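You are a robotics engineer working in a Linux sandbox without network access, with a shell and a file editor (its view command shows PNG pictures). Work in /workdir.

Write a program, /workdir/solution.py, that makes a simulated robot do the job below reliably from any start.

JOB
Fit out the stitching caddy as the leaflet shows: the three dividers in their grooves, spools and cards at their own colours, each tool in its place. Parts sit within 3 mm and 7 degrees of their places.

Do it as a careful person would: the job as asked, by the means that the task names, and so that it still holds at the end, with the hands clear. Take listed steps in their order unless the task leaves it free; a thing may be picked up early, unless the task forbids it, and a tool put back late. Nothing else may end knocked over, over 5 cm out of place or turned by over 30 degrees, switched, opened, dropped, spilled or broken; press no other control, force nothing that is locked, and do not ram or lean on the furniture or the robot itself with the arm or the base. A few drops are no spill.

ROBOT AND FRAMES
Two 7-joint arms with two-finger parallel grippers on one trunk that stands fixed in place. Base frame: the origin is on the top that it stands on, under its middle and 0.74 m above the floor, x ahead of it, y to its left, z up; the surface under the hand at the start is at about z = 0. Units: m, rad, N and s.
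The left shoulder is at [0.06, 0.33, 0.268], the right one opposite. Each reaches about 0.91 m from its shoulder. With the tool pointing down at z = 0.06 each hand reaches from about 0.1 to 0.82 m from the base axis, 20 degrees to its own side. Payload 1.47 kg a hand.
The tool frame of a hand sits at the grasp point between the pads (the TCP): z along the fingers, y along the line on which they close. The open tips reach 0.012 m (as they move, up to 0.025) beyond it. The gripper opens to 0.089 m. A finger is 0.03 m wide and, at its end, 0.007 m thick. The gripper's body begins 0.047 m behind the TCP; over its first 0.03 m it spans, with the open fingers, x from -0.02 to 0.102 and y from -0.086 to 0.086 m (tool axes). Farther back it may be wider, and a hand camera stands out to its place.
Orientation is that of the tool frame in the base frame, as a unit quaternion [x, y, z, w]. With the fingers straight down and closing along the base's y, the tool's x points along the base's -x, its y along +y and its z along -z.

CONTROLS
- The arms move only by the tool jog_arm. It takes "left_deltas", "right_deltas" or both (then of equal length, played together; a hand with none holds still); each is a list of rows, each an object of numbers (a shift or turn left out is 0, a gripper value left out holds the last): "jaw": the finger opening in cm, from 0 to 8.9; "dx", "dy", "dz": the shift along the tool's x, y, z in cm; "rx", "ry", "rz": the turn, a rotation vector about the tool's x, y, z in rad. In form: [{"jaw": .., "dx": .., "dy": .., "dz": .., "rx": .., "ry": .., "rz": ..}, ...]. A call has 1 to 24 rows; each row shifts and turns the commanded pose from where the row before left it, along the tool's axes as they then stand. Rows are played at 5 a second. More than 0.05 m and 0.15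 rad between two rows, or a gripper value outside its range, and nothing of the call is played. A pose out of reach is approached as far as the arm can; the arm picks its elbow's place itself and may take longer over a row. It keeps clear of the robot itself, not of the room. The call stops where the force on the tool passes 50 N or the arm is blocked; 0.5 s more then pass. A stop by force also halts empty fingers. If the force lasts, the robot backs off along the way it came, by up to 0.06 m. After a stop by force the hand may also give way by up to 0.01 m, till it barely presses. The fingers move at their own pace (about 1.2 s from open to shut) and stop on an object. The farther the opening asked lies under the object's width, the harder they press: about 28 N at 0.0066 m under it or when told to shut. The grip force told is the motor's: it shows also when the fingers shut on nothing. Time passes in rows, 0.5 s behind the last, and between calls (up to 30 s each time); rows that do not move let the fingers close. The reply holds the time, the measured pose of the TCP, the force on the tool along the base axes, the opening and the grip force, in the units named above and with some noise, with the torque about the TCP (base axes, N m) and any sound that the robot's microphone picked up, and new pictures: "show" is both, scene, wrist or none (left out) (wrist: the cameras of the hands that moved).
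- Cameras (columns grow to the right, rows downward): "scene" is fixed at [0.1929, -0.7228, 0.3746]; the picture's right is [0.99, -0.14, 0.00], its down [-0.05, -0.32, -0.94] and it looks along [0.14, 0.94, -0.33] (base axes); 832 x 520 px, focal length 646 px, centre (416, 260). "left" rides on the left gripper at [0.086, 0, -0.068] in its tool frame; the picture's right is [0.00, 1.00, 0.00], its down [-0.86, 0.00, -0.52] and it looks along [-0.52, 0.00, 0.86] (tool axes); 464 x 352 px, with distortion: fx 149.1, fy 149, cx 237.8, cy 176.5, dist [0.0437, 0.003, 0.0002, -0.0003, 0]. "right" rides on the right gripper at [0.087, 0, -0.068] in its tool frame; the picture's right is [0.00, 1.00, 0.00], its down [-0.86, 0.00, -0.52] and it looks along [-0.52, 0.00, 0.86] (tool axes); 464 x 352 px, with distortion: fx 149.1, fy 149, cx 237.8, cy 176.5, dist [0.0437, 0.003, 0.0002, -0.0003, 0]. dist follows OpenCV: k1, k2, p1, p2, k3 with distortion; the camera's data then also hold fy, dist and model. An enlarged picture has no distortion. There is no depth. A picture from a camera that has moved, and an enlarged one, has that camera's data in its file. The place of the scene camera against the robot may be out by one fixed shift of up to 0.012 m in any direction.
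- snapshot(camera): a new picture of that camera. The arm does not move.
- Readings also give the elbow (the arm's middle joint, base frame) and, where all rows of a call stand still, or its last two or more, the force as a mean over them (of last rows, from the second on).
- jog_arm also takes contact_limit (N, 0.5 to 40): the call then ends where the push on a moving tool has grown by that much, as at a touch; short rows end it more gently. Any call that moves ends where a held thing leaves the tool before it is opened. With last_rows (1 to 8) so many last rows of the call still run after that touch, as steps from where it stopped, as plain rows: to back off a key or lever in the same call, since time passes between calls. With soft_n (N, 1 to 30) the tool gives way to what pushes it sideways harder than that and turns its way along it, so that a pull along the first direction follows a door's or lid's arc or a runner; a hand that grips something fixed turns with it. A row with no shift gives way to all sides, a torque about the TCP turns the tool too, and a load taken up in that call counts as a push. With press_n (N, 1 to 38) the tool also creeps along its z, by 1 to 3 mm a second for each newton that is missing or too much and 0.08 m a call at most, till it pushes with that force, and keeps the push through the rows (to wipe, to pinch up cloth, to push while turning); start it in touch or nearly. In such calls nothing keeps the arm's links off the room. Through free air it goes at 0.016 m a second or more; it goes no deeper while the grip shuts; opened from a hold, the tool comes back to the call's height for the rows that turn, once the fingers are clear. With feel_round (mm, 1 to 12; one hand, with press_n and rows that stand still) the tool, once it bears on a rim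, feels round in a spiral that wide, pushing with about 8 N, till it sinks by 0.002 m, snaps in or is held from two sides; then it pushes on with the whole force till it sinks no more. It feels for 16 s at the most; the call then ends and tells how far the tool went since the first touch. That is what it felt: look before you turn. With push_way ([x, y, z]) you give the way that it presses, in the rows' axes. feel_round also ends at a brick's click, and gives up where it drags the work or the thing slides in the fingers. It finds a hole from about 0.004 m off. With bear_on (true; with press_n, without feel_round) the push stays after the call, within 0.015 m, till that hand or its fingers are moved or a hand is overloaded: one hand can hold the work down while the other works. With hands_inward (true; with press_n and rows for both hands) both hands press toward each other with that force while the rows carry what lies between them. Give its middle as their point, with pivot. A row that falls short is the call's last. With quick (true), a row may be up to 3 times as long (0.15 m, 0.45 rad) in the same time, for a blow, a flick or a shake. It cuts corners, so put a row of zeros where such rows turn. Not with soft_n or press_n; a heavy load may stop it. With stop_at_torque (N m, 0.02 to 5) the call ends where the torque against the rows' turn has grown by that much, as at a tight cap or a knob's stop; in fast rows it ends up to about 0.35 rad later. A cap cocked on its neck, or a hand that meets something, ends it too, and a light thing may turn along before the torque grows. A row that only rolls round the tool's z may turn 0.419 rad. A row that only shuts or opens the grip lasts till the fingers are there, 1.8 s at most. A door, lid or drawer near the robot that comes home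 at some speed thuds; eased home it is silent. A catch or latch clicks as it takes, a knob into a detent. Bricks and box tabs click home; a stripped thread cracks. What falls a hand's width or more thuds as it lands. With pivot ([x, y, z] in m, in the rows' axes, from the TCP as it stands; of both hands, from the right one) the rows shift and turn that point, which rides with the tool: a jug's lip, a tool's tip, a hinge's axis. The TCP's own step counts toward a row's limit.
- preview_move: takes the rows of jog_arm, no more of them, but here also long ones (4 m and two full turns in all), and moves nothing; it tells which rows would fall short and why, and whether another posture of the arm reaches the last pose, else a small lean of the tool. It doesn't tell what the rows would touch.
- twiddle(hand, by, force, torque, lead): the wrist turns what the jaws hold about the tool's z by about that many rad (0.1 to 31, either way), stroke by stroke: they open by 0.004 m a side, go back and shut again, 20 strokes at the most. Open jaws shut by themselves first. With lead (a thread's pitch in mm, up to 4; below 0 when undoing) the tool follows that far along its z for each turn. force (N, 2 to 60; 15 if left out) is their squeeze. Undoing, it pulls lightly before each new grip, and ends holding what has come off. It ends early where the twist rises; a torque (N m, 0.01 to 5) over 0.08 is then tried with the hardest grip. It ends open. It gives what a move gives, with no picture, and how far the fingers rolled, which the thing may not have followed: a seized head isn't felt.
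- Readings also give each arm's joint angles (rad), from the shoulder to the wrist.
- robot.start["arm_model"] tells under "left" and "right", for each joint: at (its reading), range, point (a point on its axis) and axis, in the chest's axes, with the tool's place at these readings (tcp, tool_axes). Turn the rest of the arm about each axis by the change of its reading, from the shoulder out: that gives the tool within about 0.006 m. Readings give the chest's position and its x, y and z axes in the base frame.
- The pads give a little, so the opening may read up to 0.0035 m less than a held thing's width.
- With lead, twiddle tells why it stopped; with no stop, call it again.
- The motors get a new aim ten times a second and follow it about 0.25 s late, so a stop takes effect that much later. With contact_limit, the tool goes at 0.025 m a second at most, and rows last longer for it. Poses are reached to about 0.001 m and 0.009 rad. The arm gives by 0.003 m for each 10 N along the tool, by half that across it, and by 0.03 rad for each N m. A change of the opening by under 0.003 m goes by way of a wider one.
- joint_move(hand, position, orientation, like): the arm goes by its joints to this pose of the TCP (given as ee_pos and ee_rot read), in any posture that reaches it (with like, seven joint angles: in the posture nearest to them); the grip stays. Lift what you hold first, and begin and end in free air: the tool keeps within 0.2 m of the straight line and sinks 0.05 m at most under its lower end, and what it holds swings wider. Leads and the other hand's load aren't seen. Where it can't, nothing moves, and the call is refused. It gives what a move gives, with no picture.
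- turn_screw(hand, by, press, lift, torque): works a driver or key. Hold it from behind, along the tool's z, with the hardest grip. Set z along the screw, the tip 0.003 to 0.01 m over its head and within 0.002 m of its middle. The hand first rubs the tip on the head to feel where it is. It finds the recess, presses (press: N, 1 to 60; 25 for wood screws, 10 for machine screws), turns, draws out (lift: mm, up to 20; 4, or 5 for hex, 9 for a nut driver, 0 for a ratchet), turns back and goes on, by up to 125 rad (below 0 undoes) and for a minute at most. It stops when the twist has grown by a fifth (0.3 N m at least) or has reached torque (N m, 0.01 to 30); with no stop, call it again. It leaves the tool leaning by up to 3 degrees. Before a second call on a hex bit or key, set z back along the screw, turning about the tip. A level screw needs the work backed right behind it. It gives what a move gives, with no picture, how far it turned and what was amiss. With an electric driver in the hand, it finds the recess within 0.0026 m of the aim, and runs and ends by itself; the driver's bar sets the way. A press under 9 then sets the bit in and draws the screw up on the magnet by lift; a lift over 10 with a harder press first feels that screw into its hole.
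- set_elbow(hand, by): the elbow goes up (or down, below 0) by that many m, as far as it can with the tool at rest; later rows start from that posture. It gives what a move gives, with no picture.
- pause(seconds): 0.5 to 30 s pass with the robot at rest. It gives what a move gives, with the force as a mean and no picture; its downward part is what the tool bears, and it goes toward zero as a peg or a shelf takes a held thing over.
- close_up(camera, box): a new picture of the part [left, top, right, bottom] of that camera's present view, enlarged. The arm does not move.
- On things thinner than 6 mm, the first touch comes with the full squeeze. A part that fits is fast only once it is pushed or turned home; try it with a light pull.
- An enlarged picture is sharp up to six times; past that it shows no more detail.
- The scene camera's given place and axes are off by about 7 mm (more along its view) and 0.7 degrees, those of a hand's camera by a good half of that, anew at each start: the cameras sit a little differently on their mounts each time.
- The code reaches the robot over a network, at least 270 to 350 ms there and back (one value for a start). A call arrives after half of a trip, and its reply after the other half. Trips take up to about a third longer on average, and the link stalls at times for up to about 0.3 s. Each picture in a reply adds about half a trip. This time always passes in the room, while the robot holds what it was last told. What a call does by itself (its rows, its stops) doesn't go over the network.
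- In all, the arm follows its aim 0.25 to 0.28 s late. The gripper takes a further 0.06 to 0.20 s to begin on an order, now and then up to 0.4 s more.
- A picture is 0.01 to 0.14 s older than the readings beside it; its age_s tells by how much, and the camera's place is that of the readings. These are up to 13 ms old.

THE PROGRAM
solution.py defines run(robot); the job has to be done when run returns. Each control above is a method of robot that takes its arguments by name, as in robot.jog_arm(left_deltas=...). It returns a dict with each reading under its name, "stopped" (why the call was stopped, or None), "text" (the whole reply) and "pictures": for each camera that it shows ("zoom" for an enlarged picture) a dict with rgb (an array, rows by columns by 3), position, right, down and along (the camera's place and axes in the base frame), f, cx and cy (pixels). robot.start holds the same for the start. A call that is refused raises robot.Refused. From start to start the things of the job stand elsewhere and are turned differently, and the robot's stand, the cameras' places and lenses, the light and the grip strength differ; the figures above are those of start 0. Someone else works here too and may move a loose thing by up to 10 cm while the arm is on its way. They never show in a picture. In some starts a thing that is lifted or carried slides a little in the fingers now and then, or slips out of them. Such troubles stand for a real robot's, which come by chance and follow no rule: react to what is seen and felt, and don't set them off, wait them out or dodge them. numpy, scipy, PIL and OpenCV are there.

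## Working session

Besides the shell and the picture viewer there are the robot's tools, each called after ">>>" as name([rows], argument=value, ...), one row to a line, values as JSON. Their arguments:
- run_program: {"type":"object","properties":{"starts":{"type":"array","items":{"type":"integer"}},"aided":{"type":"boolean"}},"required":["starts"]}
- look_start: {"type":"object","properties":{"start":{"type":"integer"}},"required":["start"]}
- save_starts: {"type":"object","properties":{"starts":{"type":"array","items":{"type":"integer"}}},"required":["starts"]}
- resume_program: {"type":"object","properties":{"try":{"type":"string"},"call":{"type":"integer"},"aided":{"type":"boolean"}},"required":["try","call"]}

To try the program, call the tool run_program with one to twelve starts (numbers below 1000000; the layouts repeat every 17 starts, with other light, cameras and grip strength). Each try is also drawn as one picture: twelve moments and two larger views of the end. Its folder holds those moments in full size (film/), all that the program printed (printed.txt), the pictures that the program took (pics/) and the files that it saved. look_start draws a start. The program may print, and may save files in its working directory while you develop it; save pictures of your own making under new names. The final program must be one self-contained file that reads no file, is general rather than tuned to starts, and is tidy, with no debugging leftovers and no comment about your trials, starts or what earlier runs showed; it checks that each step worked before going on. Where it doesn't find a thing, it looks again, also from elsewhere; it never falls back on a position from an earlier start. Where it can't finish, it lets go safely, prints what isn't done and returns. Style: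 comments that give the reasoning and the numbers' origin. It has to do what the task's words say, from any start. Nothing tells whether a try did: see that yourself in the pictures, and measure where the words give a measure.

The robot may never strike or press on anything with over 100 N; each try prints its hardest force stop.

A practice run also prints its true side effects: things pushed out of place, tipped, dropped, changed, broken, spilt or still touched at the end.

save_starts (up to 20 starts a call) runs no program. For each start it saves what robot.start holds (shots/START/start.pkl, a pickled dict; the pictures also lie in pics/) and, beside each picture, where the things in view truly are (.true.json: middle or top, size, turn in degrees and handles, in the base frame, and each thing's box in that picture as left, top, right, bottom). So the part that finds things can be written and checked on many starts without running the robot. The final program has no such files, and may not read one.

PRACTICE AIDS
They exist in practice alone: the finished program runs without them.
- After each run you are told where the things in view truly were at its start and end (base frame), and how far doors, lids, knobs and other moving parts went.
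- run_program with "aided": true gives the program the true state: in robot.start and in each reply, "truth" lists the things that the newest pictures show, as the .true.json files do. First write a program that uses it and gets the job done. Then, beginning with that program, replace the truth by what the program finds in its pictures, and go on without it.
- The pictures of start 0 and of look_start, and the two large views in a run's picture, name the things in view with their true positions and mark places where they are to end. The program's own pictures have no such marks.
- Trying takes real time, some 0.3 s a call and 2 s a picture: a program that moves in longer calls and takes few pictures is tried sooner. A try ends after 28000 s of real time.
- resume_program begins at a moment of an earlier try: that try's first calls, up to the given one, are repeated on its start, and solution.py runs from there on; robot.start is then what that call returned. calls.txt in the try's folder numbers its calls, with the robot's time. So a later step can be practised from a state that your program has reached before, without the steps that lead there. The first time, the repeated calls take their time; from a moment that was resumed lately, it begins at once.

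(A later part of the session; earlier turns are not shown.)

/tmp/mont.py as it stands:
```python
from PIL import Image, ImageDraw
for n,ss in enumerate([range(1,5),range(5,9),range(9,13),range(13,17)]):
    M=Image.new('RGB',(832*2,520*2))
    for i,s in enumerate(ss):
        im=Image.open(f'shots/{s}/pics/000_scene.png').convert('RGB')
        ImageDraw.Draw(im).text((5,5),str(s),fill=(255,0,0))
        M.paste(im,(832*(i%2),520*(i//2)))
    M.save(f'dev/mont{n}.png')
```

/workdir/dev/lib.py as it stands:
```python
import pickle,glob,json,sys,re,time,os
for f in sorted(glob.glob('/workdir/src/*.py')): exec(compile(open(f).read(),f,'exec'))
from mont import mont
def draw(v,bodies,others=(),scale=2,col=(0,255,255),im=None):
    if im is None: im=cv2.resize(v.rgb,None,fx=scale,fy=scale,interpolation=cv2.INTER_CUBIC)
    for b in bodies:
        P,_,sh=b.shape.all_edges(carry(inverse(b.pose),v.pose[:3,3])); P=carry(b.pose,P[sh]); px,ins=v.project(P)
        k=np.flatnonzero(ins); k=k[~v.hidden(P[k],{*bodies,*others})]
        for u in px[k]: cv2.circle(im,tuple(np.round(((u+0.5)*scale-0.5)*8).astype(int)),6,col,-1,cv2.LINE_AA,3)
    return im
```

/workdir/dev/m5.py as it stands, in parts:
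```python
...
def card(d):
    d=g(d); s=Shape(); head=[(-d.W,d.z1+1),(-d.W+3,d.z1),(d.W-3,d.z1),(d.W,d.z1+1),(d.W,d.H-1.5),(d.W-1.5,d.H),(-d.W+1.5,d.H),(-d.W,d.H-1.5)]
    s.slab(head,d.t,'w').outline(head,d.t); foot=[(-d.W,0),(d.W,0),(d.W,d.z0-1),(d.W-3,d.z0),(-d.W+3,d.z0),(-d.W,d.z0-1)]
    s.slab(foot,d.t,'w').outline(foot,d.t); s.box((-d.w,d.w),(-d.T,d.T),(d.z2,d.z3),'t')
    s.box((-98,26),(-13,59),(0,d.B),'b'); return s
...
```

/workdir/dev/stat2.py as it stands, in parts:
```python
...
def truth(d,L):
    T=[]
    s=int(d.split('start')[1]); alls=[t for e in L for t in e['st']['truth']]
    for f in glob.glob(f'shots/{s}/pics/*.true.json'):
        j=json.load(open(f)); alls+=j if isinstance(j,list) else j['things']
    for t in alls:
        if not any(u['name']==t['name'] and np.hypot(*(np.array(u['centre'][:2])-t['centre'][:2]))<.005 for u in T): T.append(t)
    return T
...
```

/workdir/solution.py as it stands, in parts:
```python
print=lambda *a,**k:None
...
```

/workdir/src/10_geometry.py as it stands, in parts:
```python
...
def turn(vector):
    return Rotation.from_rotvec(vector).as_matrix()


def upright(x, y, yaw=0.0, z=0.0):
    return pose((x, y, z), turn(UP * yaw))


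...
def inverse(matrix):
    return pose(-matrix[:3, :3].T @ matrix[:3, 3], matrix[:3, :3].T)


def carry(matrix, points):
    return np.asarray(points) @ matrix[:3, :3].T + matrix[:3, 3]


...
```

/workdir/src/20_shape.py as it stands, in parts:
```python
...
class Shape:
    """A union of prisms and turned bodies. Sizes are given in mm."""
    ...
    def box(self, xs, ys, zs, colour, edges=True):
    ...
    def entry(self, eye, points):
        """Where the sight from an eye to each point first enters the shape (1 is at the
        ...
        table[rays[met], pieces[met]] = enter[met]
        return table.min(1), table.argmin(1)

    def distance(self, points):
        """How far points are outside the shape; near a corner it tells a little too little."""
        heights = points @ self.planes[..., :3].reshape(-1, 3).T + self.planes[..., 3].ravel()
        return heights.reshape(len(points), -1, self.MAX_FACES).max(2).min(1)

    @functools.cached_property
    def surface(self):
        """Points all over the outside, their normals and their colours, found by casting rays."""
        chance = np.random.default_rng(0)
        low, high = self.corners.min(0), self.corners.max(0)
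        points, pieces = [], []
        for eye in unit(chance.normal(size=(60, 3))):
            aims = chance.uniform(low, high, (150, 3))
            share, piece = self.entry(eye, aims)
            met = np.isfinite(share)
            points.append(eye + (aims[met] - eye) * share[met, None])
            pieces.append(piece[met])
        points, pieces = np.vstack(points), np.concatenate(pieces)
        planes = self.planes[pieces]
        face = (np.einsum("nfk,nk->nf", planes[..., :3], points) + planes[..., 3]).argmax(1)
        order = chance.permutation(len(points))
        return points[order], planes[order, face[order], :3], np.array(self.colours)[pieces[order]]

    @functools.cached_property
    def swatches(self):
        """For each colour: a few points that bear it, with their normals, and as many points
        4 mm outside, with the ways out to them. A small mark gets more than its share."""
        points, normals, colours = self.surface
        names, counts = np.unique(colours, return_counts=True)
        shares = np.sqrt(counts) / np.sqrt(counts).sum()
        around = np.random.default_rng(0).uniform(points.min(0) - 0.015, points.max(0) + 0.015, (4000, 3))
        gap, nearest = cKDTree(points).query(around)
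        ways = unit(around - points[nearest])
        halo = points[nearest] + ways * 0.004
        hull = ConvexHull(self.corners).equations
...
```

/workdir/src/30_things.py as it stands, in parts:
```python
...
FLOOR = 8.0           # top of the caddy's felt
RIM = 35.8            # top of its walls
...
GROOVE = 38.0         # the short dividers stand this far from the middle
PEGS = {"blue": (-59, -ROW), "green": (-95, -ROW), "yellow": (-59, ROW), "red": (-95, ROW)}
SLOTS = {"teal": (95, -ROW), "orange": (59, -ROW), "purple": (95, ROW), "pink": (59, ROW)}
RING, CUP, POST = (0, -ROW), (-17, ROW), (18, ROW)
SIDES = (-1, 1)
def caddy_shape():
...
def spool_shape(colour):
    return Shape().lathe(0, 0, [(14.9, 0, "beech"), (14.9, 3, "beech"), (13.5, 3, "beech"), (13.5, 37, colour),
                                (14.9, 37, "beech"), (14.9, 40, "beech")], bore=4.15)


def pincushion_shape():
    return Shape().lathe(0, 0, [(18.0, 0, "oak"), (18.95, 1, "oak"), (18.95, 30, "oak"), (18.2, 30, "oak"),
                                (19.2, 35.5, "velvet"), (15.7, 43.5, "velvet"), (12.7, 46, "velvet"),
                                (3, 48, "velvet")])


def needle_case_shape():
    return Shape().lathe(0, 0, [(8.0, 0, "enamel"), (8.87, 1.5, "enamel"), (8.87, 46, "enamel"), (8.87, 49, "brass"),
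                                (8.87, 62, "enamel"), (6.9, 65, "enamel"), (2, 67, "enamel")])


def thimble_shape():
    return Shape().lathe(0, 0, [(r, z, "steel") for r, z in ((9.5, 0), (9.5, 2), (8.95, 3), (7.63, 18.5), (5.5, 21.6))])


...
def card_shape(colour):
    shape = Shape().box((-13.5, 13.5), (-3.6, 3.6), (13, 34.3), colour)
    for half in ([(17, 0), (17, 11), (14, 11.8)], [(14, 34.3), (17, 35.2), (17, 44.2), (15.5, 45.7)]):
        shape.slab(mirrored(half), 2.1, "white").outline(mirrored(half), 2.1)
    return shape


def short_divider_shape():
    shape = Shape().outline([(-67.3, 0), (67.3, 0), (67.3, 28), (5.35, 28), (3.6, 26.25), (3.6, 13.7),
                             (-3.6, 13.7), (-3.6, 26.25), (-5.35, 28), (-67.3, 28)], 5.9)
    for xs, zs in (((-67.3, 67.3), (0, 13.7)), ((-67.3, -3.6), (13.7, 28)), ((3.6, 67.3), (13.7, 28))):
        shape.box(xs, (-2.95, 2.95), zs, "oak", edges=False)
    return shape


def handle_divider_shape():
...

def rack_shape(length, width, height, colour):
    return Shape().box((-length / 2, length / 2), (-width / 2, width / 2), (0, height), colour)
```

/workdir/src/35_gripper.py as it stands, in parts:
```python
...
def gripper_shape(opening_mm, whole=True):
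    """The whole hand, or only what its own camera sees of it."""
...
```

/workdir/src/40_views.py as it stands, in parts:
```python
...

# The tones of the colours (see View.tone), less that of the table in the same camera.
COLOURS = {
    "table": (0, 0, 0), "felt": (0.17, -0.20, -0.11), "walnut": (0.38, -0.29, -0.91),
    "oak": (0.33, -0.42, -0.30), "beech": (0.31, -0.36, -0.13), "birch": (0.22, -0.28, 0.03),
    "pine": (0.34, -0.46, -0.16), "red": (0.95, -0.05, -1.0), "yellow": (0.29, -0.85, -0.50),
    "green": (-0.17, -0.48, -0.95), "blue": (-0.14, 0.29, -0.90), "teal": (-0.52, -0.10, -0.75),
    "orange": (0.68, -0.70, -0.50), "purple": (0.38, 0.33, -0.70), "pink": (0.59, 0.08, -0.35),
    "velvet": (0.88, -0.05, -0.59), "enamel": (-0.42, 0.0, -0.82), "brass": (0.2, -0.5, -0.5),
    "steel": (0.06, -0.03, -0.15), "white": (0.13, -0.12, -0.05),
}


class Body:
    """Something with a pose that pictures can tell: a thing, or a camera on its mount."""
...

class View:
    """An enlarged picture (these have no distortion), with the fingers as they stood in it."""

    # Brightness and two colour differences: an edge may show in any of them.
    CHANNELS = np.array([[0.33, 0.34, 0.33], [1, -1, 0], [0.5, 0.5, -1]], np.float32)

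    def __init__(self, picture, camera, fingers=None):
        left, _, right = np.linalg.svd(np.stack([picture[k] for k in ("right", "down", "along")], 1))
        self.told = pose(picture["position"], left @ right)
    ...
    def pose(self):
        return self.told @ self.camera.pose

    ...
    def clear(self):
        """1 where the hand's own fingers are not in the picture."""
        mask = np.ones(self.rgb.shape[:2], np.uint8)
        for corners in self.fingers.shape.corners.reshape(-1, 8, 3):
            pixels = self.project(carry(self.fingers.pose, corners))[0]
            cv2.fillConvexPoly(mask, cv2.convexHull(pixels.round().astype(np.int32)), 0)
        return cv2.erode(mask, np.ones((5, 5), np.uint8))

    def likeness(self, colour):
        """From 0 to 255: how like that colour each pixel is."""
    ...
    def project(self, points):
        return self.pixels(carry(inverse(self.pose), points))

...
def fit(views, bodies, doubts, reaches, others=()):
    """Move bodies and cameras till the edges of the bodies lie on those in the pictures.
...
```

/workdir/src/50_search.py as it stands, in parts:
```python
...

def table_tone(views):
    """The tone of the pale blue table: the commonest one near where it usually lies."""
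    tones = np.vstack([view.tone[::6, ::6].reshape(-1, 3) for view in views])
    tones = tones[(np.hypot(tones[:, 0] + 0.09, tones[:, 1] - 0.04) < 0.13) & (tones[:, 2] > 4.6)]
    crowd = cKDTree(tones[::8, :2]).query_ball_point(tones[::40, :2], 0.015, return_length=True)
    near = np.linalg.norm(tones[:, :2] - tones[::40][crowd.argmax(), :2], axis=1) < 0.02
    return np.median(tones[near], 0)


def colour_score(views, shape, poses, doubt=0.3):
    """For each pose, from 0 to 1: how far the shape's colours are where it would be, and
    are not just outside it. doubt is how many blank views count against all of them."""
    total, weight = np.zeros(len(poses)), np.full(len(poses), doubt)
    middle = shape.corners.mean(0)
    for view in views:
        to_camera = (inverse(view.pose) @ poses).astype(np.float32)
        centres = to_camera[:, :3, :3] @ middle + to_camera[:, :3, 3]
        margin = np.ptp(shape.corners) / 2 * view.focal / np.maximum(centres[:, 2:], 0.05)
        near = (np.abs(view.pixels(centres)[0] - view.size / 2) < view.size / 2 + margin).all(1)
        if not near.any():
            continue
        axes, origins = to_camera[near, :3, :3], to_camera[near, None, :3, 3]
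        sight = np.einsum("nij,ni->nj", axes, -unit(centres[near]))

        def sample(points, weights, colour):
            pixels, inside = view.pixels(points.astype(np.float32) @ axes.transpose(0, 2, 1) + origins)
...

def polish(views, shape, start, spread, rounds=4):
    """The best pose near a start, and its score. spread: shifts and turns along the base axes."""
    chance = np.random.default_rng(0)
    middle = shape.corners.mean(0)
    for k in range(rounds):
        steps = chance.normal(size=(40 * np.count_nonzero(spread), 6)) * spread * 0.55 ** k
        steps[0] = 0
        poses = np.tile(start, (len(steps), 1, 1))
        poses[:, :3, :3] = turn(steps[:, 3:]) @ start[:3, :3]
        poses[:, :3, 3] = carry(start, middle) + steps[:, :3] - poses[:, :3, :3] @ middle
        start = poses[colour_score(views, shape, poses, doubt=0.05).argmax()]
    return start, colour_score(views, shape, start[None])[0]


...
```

```bash
cd /workdir && python3 - <<'E'
s=open('/workdir/src/40_views.py').read()
old=s[s.index('# The tones of the colours'):s.index('class View:')]
new='''# The tones of the colours (see View.tone), less that of the table in the same camera.
COLOURS = {
    "table": (0, 0, 0), "felt": (0.17, -0.20, -0.11), "walnut": (0.38, -0.29, -0.91),
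    "oak": (0.33, -0.42, -0.30), "beech": (0.31, -0.36, -0.13), "birch": (0.22, -0.28, 0.03),
    "pine": (0.34, -0.46, -0.16), "red": (0.95, -0.05, -1.0), "yellow": (0.29, -0.85, -0.50),
    "green": (-0.17, -0.48, -0.95), "blue": (-0.14, 0.29, -0.90), "teal": (-0.48, -0.10, -0.82),
    "orange": (0.70, -0.66, -0.65), "purple": (0.38, 0.33, -0.75), "pink": (0.64, 0.09, -0.40),
    "velvet": (0.88, -0.05, -0.59), "enamel": (-0.42, 0.0, -0.82), "brass": (0.2, -0.5, -0.5),
    "steel": (0.06, -0.03, -0.15), "white": (0.14, -0.11, -0.03),
}


'''
s=s.replace(old,new); open('/workdir/src/40_views.py','w').write(s)

s=open('/workdir/src/20_shape.py').read()
s+='''
    @functools.cached_property
    def cloud(self):
        """Points on the edges and faces, to keep the hand clear of."""
        return np.vstack([self.edge_rows[:, :3], self.surface[0][:400]])

    @property
    def middle(self):
        return (self.corners.min(0) + self.corners.max(0)) / 2

    @property
    def size(self):
        return np.ptp(self.corners, axis=0).max()


class Body:
    """Something with a pose that pictures can tell: a thing, or a camera on its mount."""

    def __init__(self, shape=None, where=None):
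        self.shape = shape
        self.pose = where
'''
open('/workdir/src/20_shape.py','w').write(s)

s=open('/workdir/src/30_things.py').read()
s=s[:s.index('def rack_shape')]+'''def rack_shape(length, width, height, colour):
    return Shape().box((-length / 2, length / 2), (-width / 2, width / 2), (0, height), colour)


class Thing(Body):
    """key is the colour to look for; after a turn by period about its z it looks the same (0: round)."""

    def __init__(self, name, shape, key, period):
        super().__init__(shape)
        self.name, self.key, self.period = name, key, period

    @property
    def middle(self):
        return carry(self.pose, self.shape.middle)

    @property
    def cloud(self):
        return carry(self.pose, self.shape.cloud)


class Part(Thing):
    """place: x, y, z and turn of its seat in the caddy. entry: height of the rim that its foot
    meets first. The pads take it at the height hold, where it is width wide."""

    def __init__(self, name, shape, key, period, place, entry, hold, width):
        super().__init__(name, shape, key, period)
        x, y, z, yaw = place
        self.seat = upright(x * MM, y * MM, yaw, z * MM)
        self.entry, self.hold, self.width = (entry - z) * MM, hold * MM, width * MM
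        self.seated = False


def parts_in_order():
    """The leaflet's steps: short dividers, spools, cards, tools, and the handle divider last."""
    flat, across = math.pi, math.pi / 2
    return (
        [Part("short divider", short_divider_shape(), "oak", flat, (s * GROOVE, 0, FLOOR, across), RIM, 22, 5.9)
         for s in SIDES]
        # The pads stay above the caddy's walls on a spool, and above the floss on a card.
        + [Part(f"{colour} spool", spool_shape(colour), colour, 0, (*xy, FLOOR, 0), 32, 37, 29.8)
           for colour, xy in PEGS.items()]
        + [Part(f"{colour} card", card_shape(colour), colour, flat, (*xy, FLOOR, across), 16.6, 44, 2.1)
           for colour, xy in SLOTS.items()]
        + [Part("thimble", thimble_shape(), "steel", 0, (*POST, 28, 0), 40.2, 13, 17.6),
           Part("needle case", needle_case_shape(), "enamel", 0, (*CUP, FLOOR, 0), 21.2, 54, 17.7),
           Part("pincushion", pincushion_shape(), "velvet", 0, (*RING, FLOOR, 0), 15.2, 28, 38),
           Part("handle divider", handle_divider_shape(), "oak", flat, (0, 0, FLOOR, 0), RIM, 64, 5.9)])
'''
open('/workdir/src/30_things.py','w').write(s)

s=open('/workdir/src/50_search.py').read()
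s=s.replace("    middle = shape.corners.mean(0)\n    for view in views:","    for view in views:").replace("@ middle + to_camera","@ shape.middle + to_camera").replace("np.ptp(shape.corners) / 2","shape.size / 2")
s=s[:s.index('def polish')]+'''def jostle(shape, start, spread, count, chance):
    """Poses strewn round a start. spread: shifts along the shape's axes, turns about its middle."""
    steps = chance.normal(size=(count, 6)) * spread
    moves = np.tile(np.eye(4), (count, 1, 1))
    moves[:, :3, :3] = turn(steps[:, 3:])
    moves[:, :3, 3] = shape.middle + steps[:, :3] - moves[:, :3, :3] @ shape.middle
    return start @ moves


def polish(views, shape, start, spread, chance):
    """The pose near a start at which the colours fit best."""
    for k in range(4):
        poses = jostle(shape, start, np.multiply(spread, 0.55 ** k), 40 * np.count_nonzero(spread), chance)
        poses[0] = start
        start = poses[colour_score(views, shape, poses, doubt=0.05).argmax()]
    return start


def on_table(thing, where, shift):
    """The doubts of a thing that rests on the table in this pose: it can only slide and turn."""
    up = np.abs(where[2, :3])
    still_round = np.array([1, 1, thing.period > 0])
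    return np.concatenate([(1 - up) * shift, up * still_round * 2 * shift / thing.shape.size])


def lock_on(views, thing, doubt, others=(), tries=4):
    """Fit a thing's edges from its present pose; where few of them fit, try again from other
    poses near by. Returns the share of edges that fit."""
    chance = np.random.default_rng(0)
    start, best = thing.pose, (-1.0, thing.pose)
    first_reach = min(max(doubt[:3]) / MM, 5.0, thing.shape.size / MM / 10)
    for k in range(tries):
        if k:
            guess = jostle(thing.shape, start, np.multiply(doubt, 0.5 * (k > 1)), 1, chance)[0]
            thing.pose = polish(views, thing.shape, guess, doubt, chance)
        share = fit(views, [thing], {thing: doubt}, np.geomspace(max(first_reach, 1), 0.7, 6), others)
        best = max(best, (share, thing.pose), key=lambda entry: entry[0])
        if share > GOOD_FIT:
            break
        thing.pose = start
    share, thing.pose = best
    return share


def search(views, thing, rests, allowed, others=()):
    """The likeliest poses of a thing that lies in one of these ways, as (merit, pose), best first.
    Each patch of its key colour is tried at every turn; then its edges have to fit as well."""
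    shape, chance, found = thing.shape, np.random.default_rng(0), []
    cell = max(shape.size / 25, 0.004)
    for rest in rests:
        period = thing.period if rest[2, 2] > 0.9 else 2 * math.pi
        count = max(1, round(period / min(0.35, 0.025 / shape.size)))
        turned = np.array([upright(0, 0, period * k / count) @ rest for k in range(count)])
        keys = turned[:, :3, :3] @ shape.swatches[thing.key][0].mean(0) + turned[:, :3, 3]
        spots = []
        for view in views:
            rows, columns = np.nonzero((view.likeness(thing.key)[::3, ::3] > 150) & (view.clear[::3, ::3] > 0))
            rays, eye = view.rays(np.column_stack([columns, rows]) * 3.0), view.pose[:3, 3]
            rays = rays[rays[:, 2] < -0.3]
            spots.append(eye + rays * (keys[0, 2] - eye[2]) / rays[:, 2:])
        spots = np.unique(np.round(np.vstack(spots)[:, :2] / cell), axis=0) * cell
        spots = spots[allowed(spots)]
        if not len(spots):
            continue
        poses = np.tile(turned, (len(spots), 1, 1, 1))
        poses[..., :2, 3] += spots[:, None] - keys[:, :2]
        poses = poses.reshape(-1, 4, 4)
        scores = np.concatenate([colour_score(views, shape, poses[k:k + 3000]) for k in range(0, len(poses), 3000)])
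        middles = poses[:, :3, :3] @ shape.middle + poses[:, :3, 3]
        for _ in range(4):
            best = scores.argmax()
            if scores[best] < 0.1:
                break
            scores[np.linalg.norm(middles - middles[best], axis=1) < min(shape.size / 2, 0.03)] = 0
            doubt = on_table(thing, rest, cell)
            trial = Body(shape, polish(views, shape, poses[best], doubt, chance))
            near = [view for view in views if view.project(carry(trial.pose, shape.corners))[1].any()]
            share = lock_on(near, trial, doubt, others, tries=1)
            found.append((share * colour_score(views, shape, trial.pose[None])[0], trial.pose))
    return sorted(found, key=lambda entry: -entry[0])
'''
s=s.replace('''def table_tone''','''GOOD_FIT = 0.78       # of a thing in its true pose some 0.9 of the edges fit, in a false one under 0.6


def table_tone''',1)
open('/workdir/src/50_search.py','w').write(s)
E
cat > dev/t_search.py <<'E'
from lib import *
cal=pickle.load(open('dev/cal.pkl','rb')); TR=pickle.load(open('dev/truth.pkl','rb'))
TH=[Thing('caddy',caddy_shape(),'purple',2*np.pi),Thing('drack',rack_shape(321,68,8.8,'birch'),'birch',np.pi),Thing('crack',rack_shape(124,72,10,'pine'),'pine',np.pi)]+parts_in_order()[1:]
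def load(d,tags=('first','survey')):
    L=pickle.load(open(d+'/data.pkl','rb')); vs=[]
    for h in ('left','right'):
        cam=Body(None,cal[d,h][0]); w=[View(e['pic'],cam) for e in L if e['cam']==h and e['tag'] in tags]
        for v in w: v.fingers=Body(gripper_shape(89,False),v.told@inverse(CAMERA_SEAT))
        cam.table=table_tone(w); vs+=w
    return vs
if __name__=='__main__':
  names=sys.argv[1].split(',')
  for d in sorted(TR)[int(sys.argv[2])::int(sys.argv[3])]:
    vs=load(d); print(); print(d[9:],end=': '); hd=np.array([u['centre'][:2] for u in TR[d] if u['name']=='handle divider'][0]); C=cal[d,'left'][1][:2,3]
    racks=[Body(TH[1].shape,upright(*(hd-[.023,0]),np.pi/2)),Body(TH[2].shape,upright(*(hd+[-.181,-.21])))]
    for th in TH:
        if not any(n in th.name for n in names): continue
        t=time.time(); r=search(vs,th,[np.eye(4)],lambda p:(p[:,0]>-0.03)&(p[:,0]<.62)&(np.linalg.norm(p-C,axis=1)<.5),[] if 'rack' in th.name else racks)
        tru=[u['centre'][:2] for u in TR[d] if th.name.split()[-1] in u['name'] and ('divider' not in th.name or th.name==u['name'])]
        if 'rack' in th.name: tru=[racks[th.name=='crack'].pose[:2,3]]
        err=lambda p:min([np.hypot(*(p[:2,3]-u)) for u in tru]+[9])*1000
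        print(th.name[:7],f'{time.time()-t:.0f}s',''.join(f'{s:.2f}({err(p):.0f})' for s,p in r[:3 if 'short' in th.name else 2]),end=' ')
E
export OMP_NUM_THREADS=1; (python3 dev/t_search.py rack,divider,orange,thimble,needle 0 2 > /tmp/a.txt 2>&1 &  python3 dev/t_search.py rack,divider,orange,thimble,needle 1 2 > /tmp/b.txt 2>&1; wait); cat /tmp/a.txt /tmp/b.txt
```

```text
start1: drack 19s 0.73(1)0.55(18) crack 14s 0.56(1)0.31(29) short d 15s 0.28(40)0.18(161)0.18(8) orange  3s 0.38(1)0.07(154) thimble 2s 0.36(1)0.20(635) needle  1s 0.60(1)0.04(25) handle  15s 0.17(1)0.07(260) 
start6: drack 14s 0.73(1)0.73(1) crack 10s 0.53(1)0.31(345) short d 11s 0.16(19)0.14(166)0.11(144) orange  2s 0.31(1)0.05(8) thimble 1s 0.53(1)0.53(1) needle  0s 0.39(1) handle  11s 0.07(265)0.04(20) 
start12: drack 13s 0.72(1)0.63(4) crack 11s 0.58(1)0.29(37) short d 12s 0.21(168)0.17(145)0.16(183) orange  2s 0.30(1)0.09(158) thimble 1s 0.32(1)0.16(696) needle  0s 0.57(1) handle  10s 0.06(223)0.06(257) 
start15: drack 11s 0.73(1)0.73(1) crack 9s 0.40(1)0.27(191) short d 10s 0.37(14)0.36(8)0.25(13) orange  2s 0.30(1)0.07(157) thimble 1s 0.21(7)0.10(482) needle  1s 0.54(2)0.02(37) handle  9s 0.10(2)0.08(120) 
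start3: drack 11s 0.73(1)0.55(18) crack 9s 0.54(1)0.29(27) short d 10s 0.27(34)0.15(159)0.14(143) orange  3s 0.25(0)0.07(132) thimble 1s 0.20(1)0.11(586) needle  1s 0.47(1)0.03(22) handle  11s 0.12(114)0.06(259) 
start4: drack 17s 0.73(1)0.73(1) crack 15s 0.59(1)0.34(30) short d 16s 0.22(40)0.18(170)0.17(145) orange  3s 0.26(1)0.07(119) thimble 1s 0.49(2)0.18(551) needle  1s 0.50(0)0.49(0) handle  13s 0.06(262)0.05(221) 
start9: drack 14s 0.67(1)0.67(1) crack 10s 0.55(1)0.34(30) short d 10s 0.26(32)0.19(167)0.17(144) orange  2s 0.26(1)0.09(331) thimble 1s 0.31(2)0.08(412) needle  0s 0.40(1)0.06(21) handle  10s 0.06(263)0.06(238) 
start14: drack 12s 0.72(1)0.72(1) crack 9s 0.49(1)0.27(31) short d 9s 0.33(16)0.26(43)0.25(6) orange  2s 0.32(1)0.06(267) thimble 1s 0.27(1)0.16(200) needle  1s 0.57(2)0.02(24) handle  10s 0.14(85)0.07(261) 
start2: drack 11s 0.71(1)0.52(16) crack 9s 0.52(2)0.29(29) short d 12s 0.25(38)0.16(169)0.14(144) orange  2s 0.28(2)0.07(128) thimble 1s 0.57(2)0.56(2) needle  0s 0.55(1)0.53(1) handle  11s 0.15(114)0.06(259) 
start5: drack 12s 0.75(2)0.45(58) crack 10s 0.52(1)0.25(346) short d 12s 0.27(44)0.17(180)0.17(145) orange  3s 0.21(1)0.09(135) thimble 1s 0.16(1)0.08(435) needle  1s 0.27(1)0.02(28) handle  12s 0.05(226)0.04(264) 
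```

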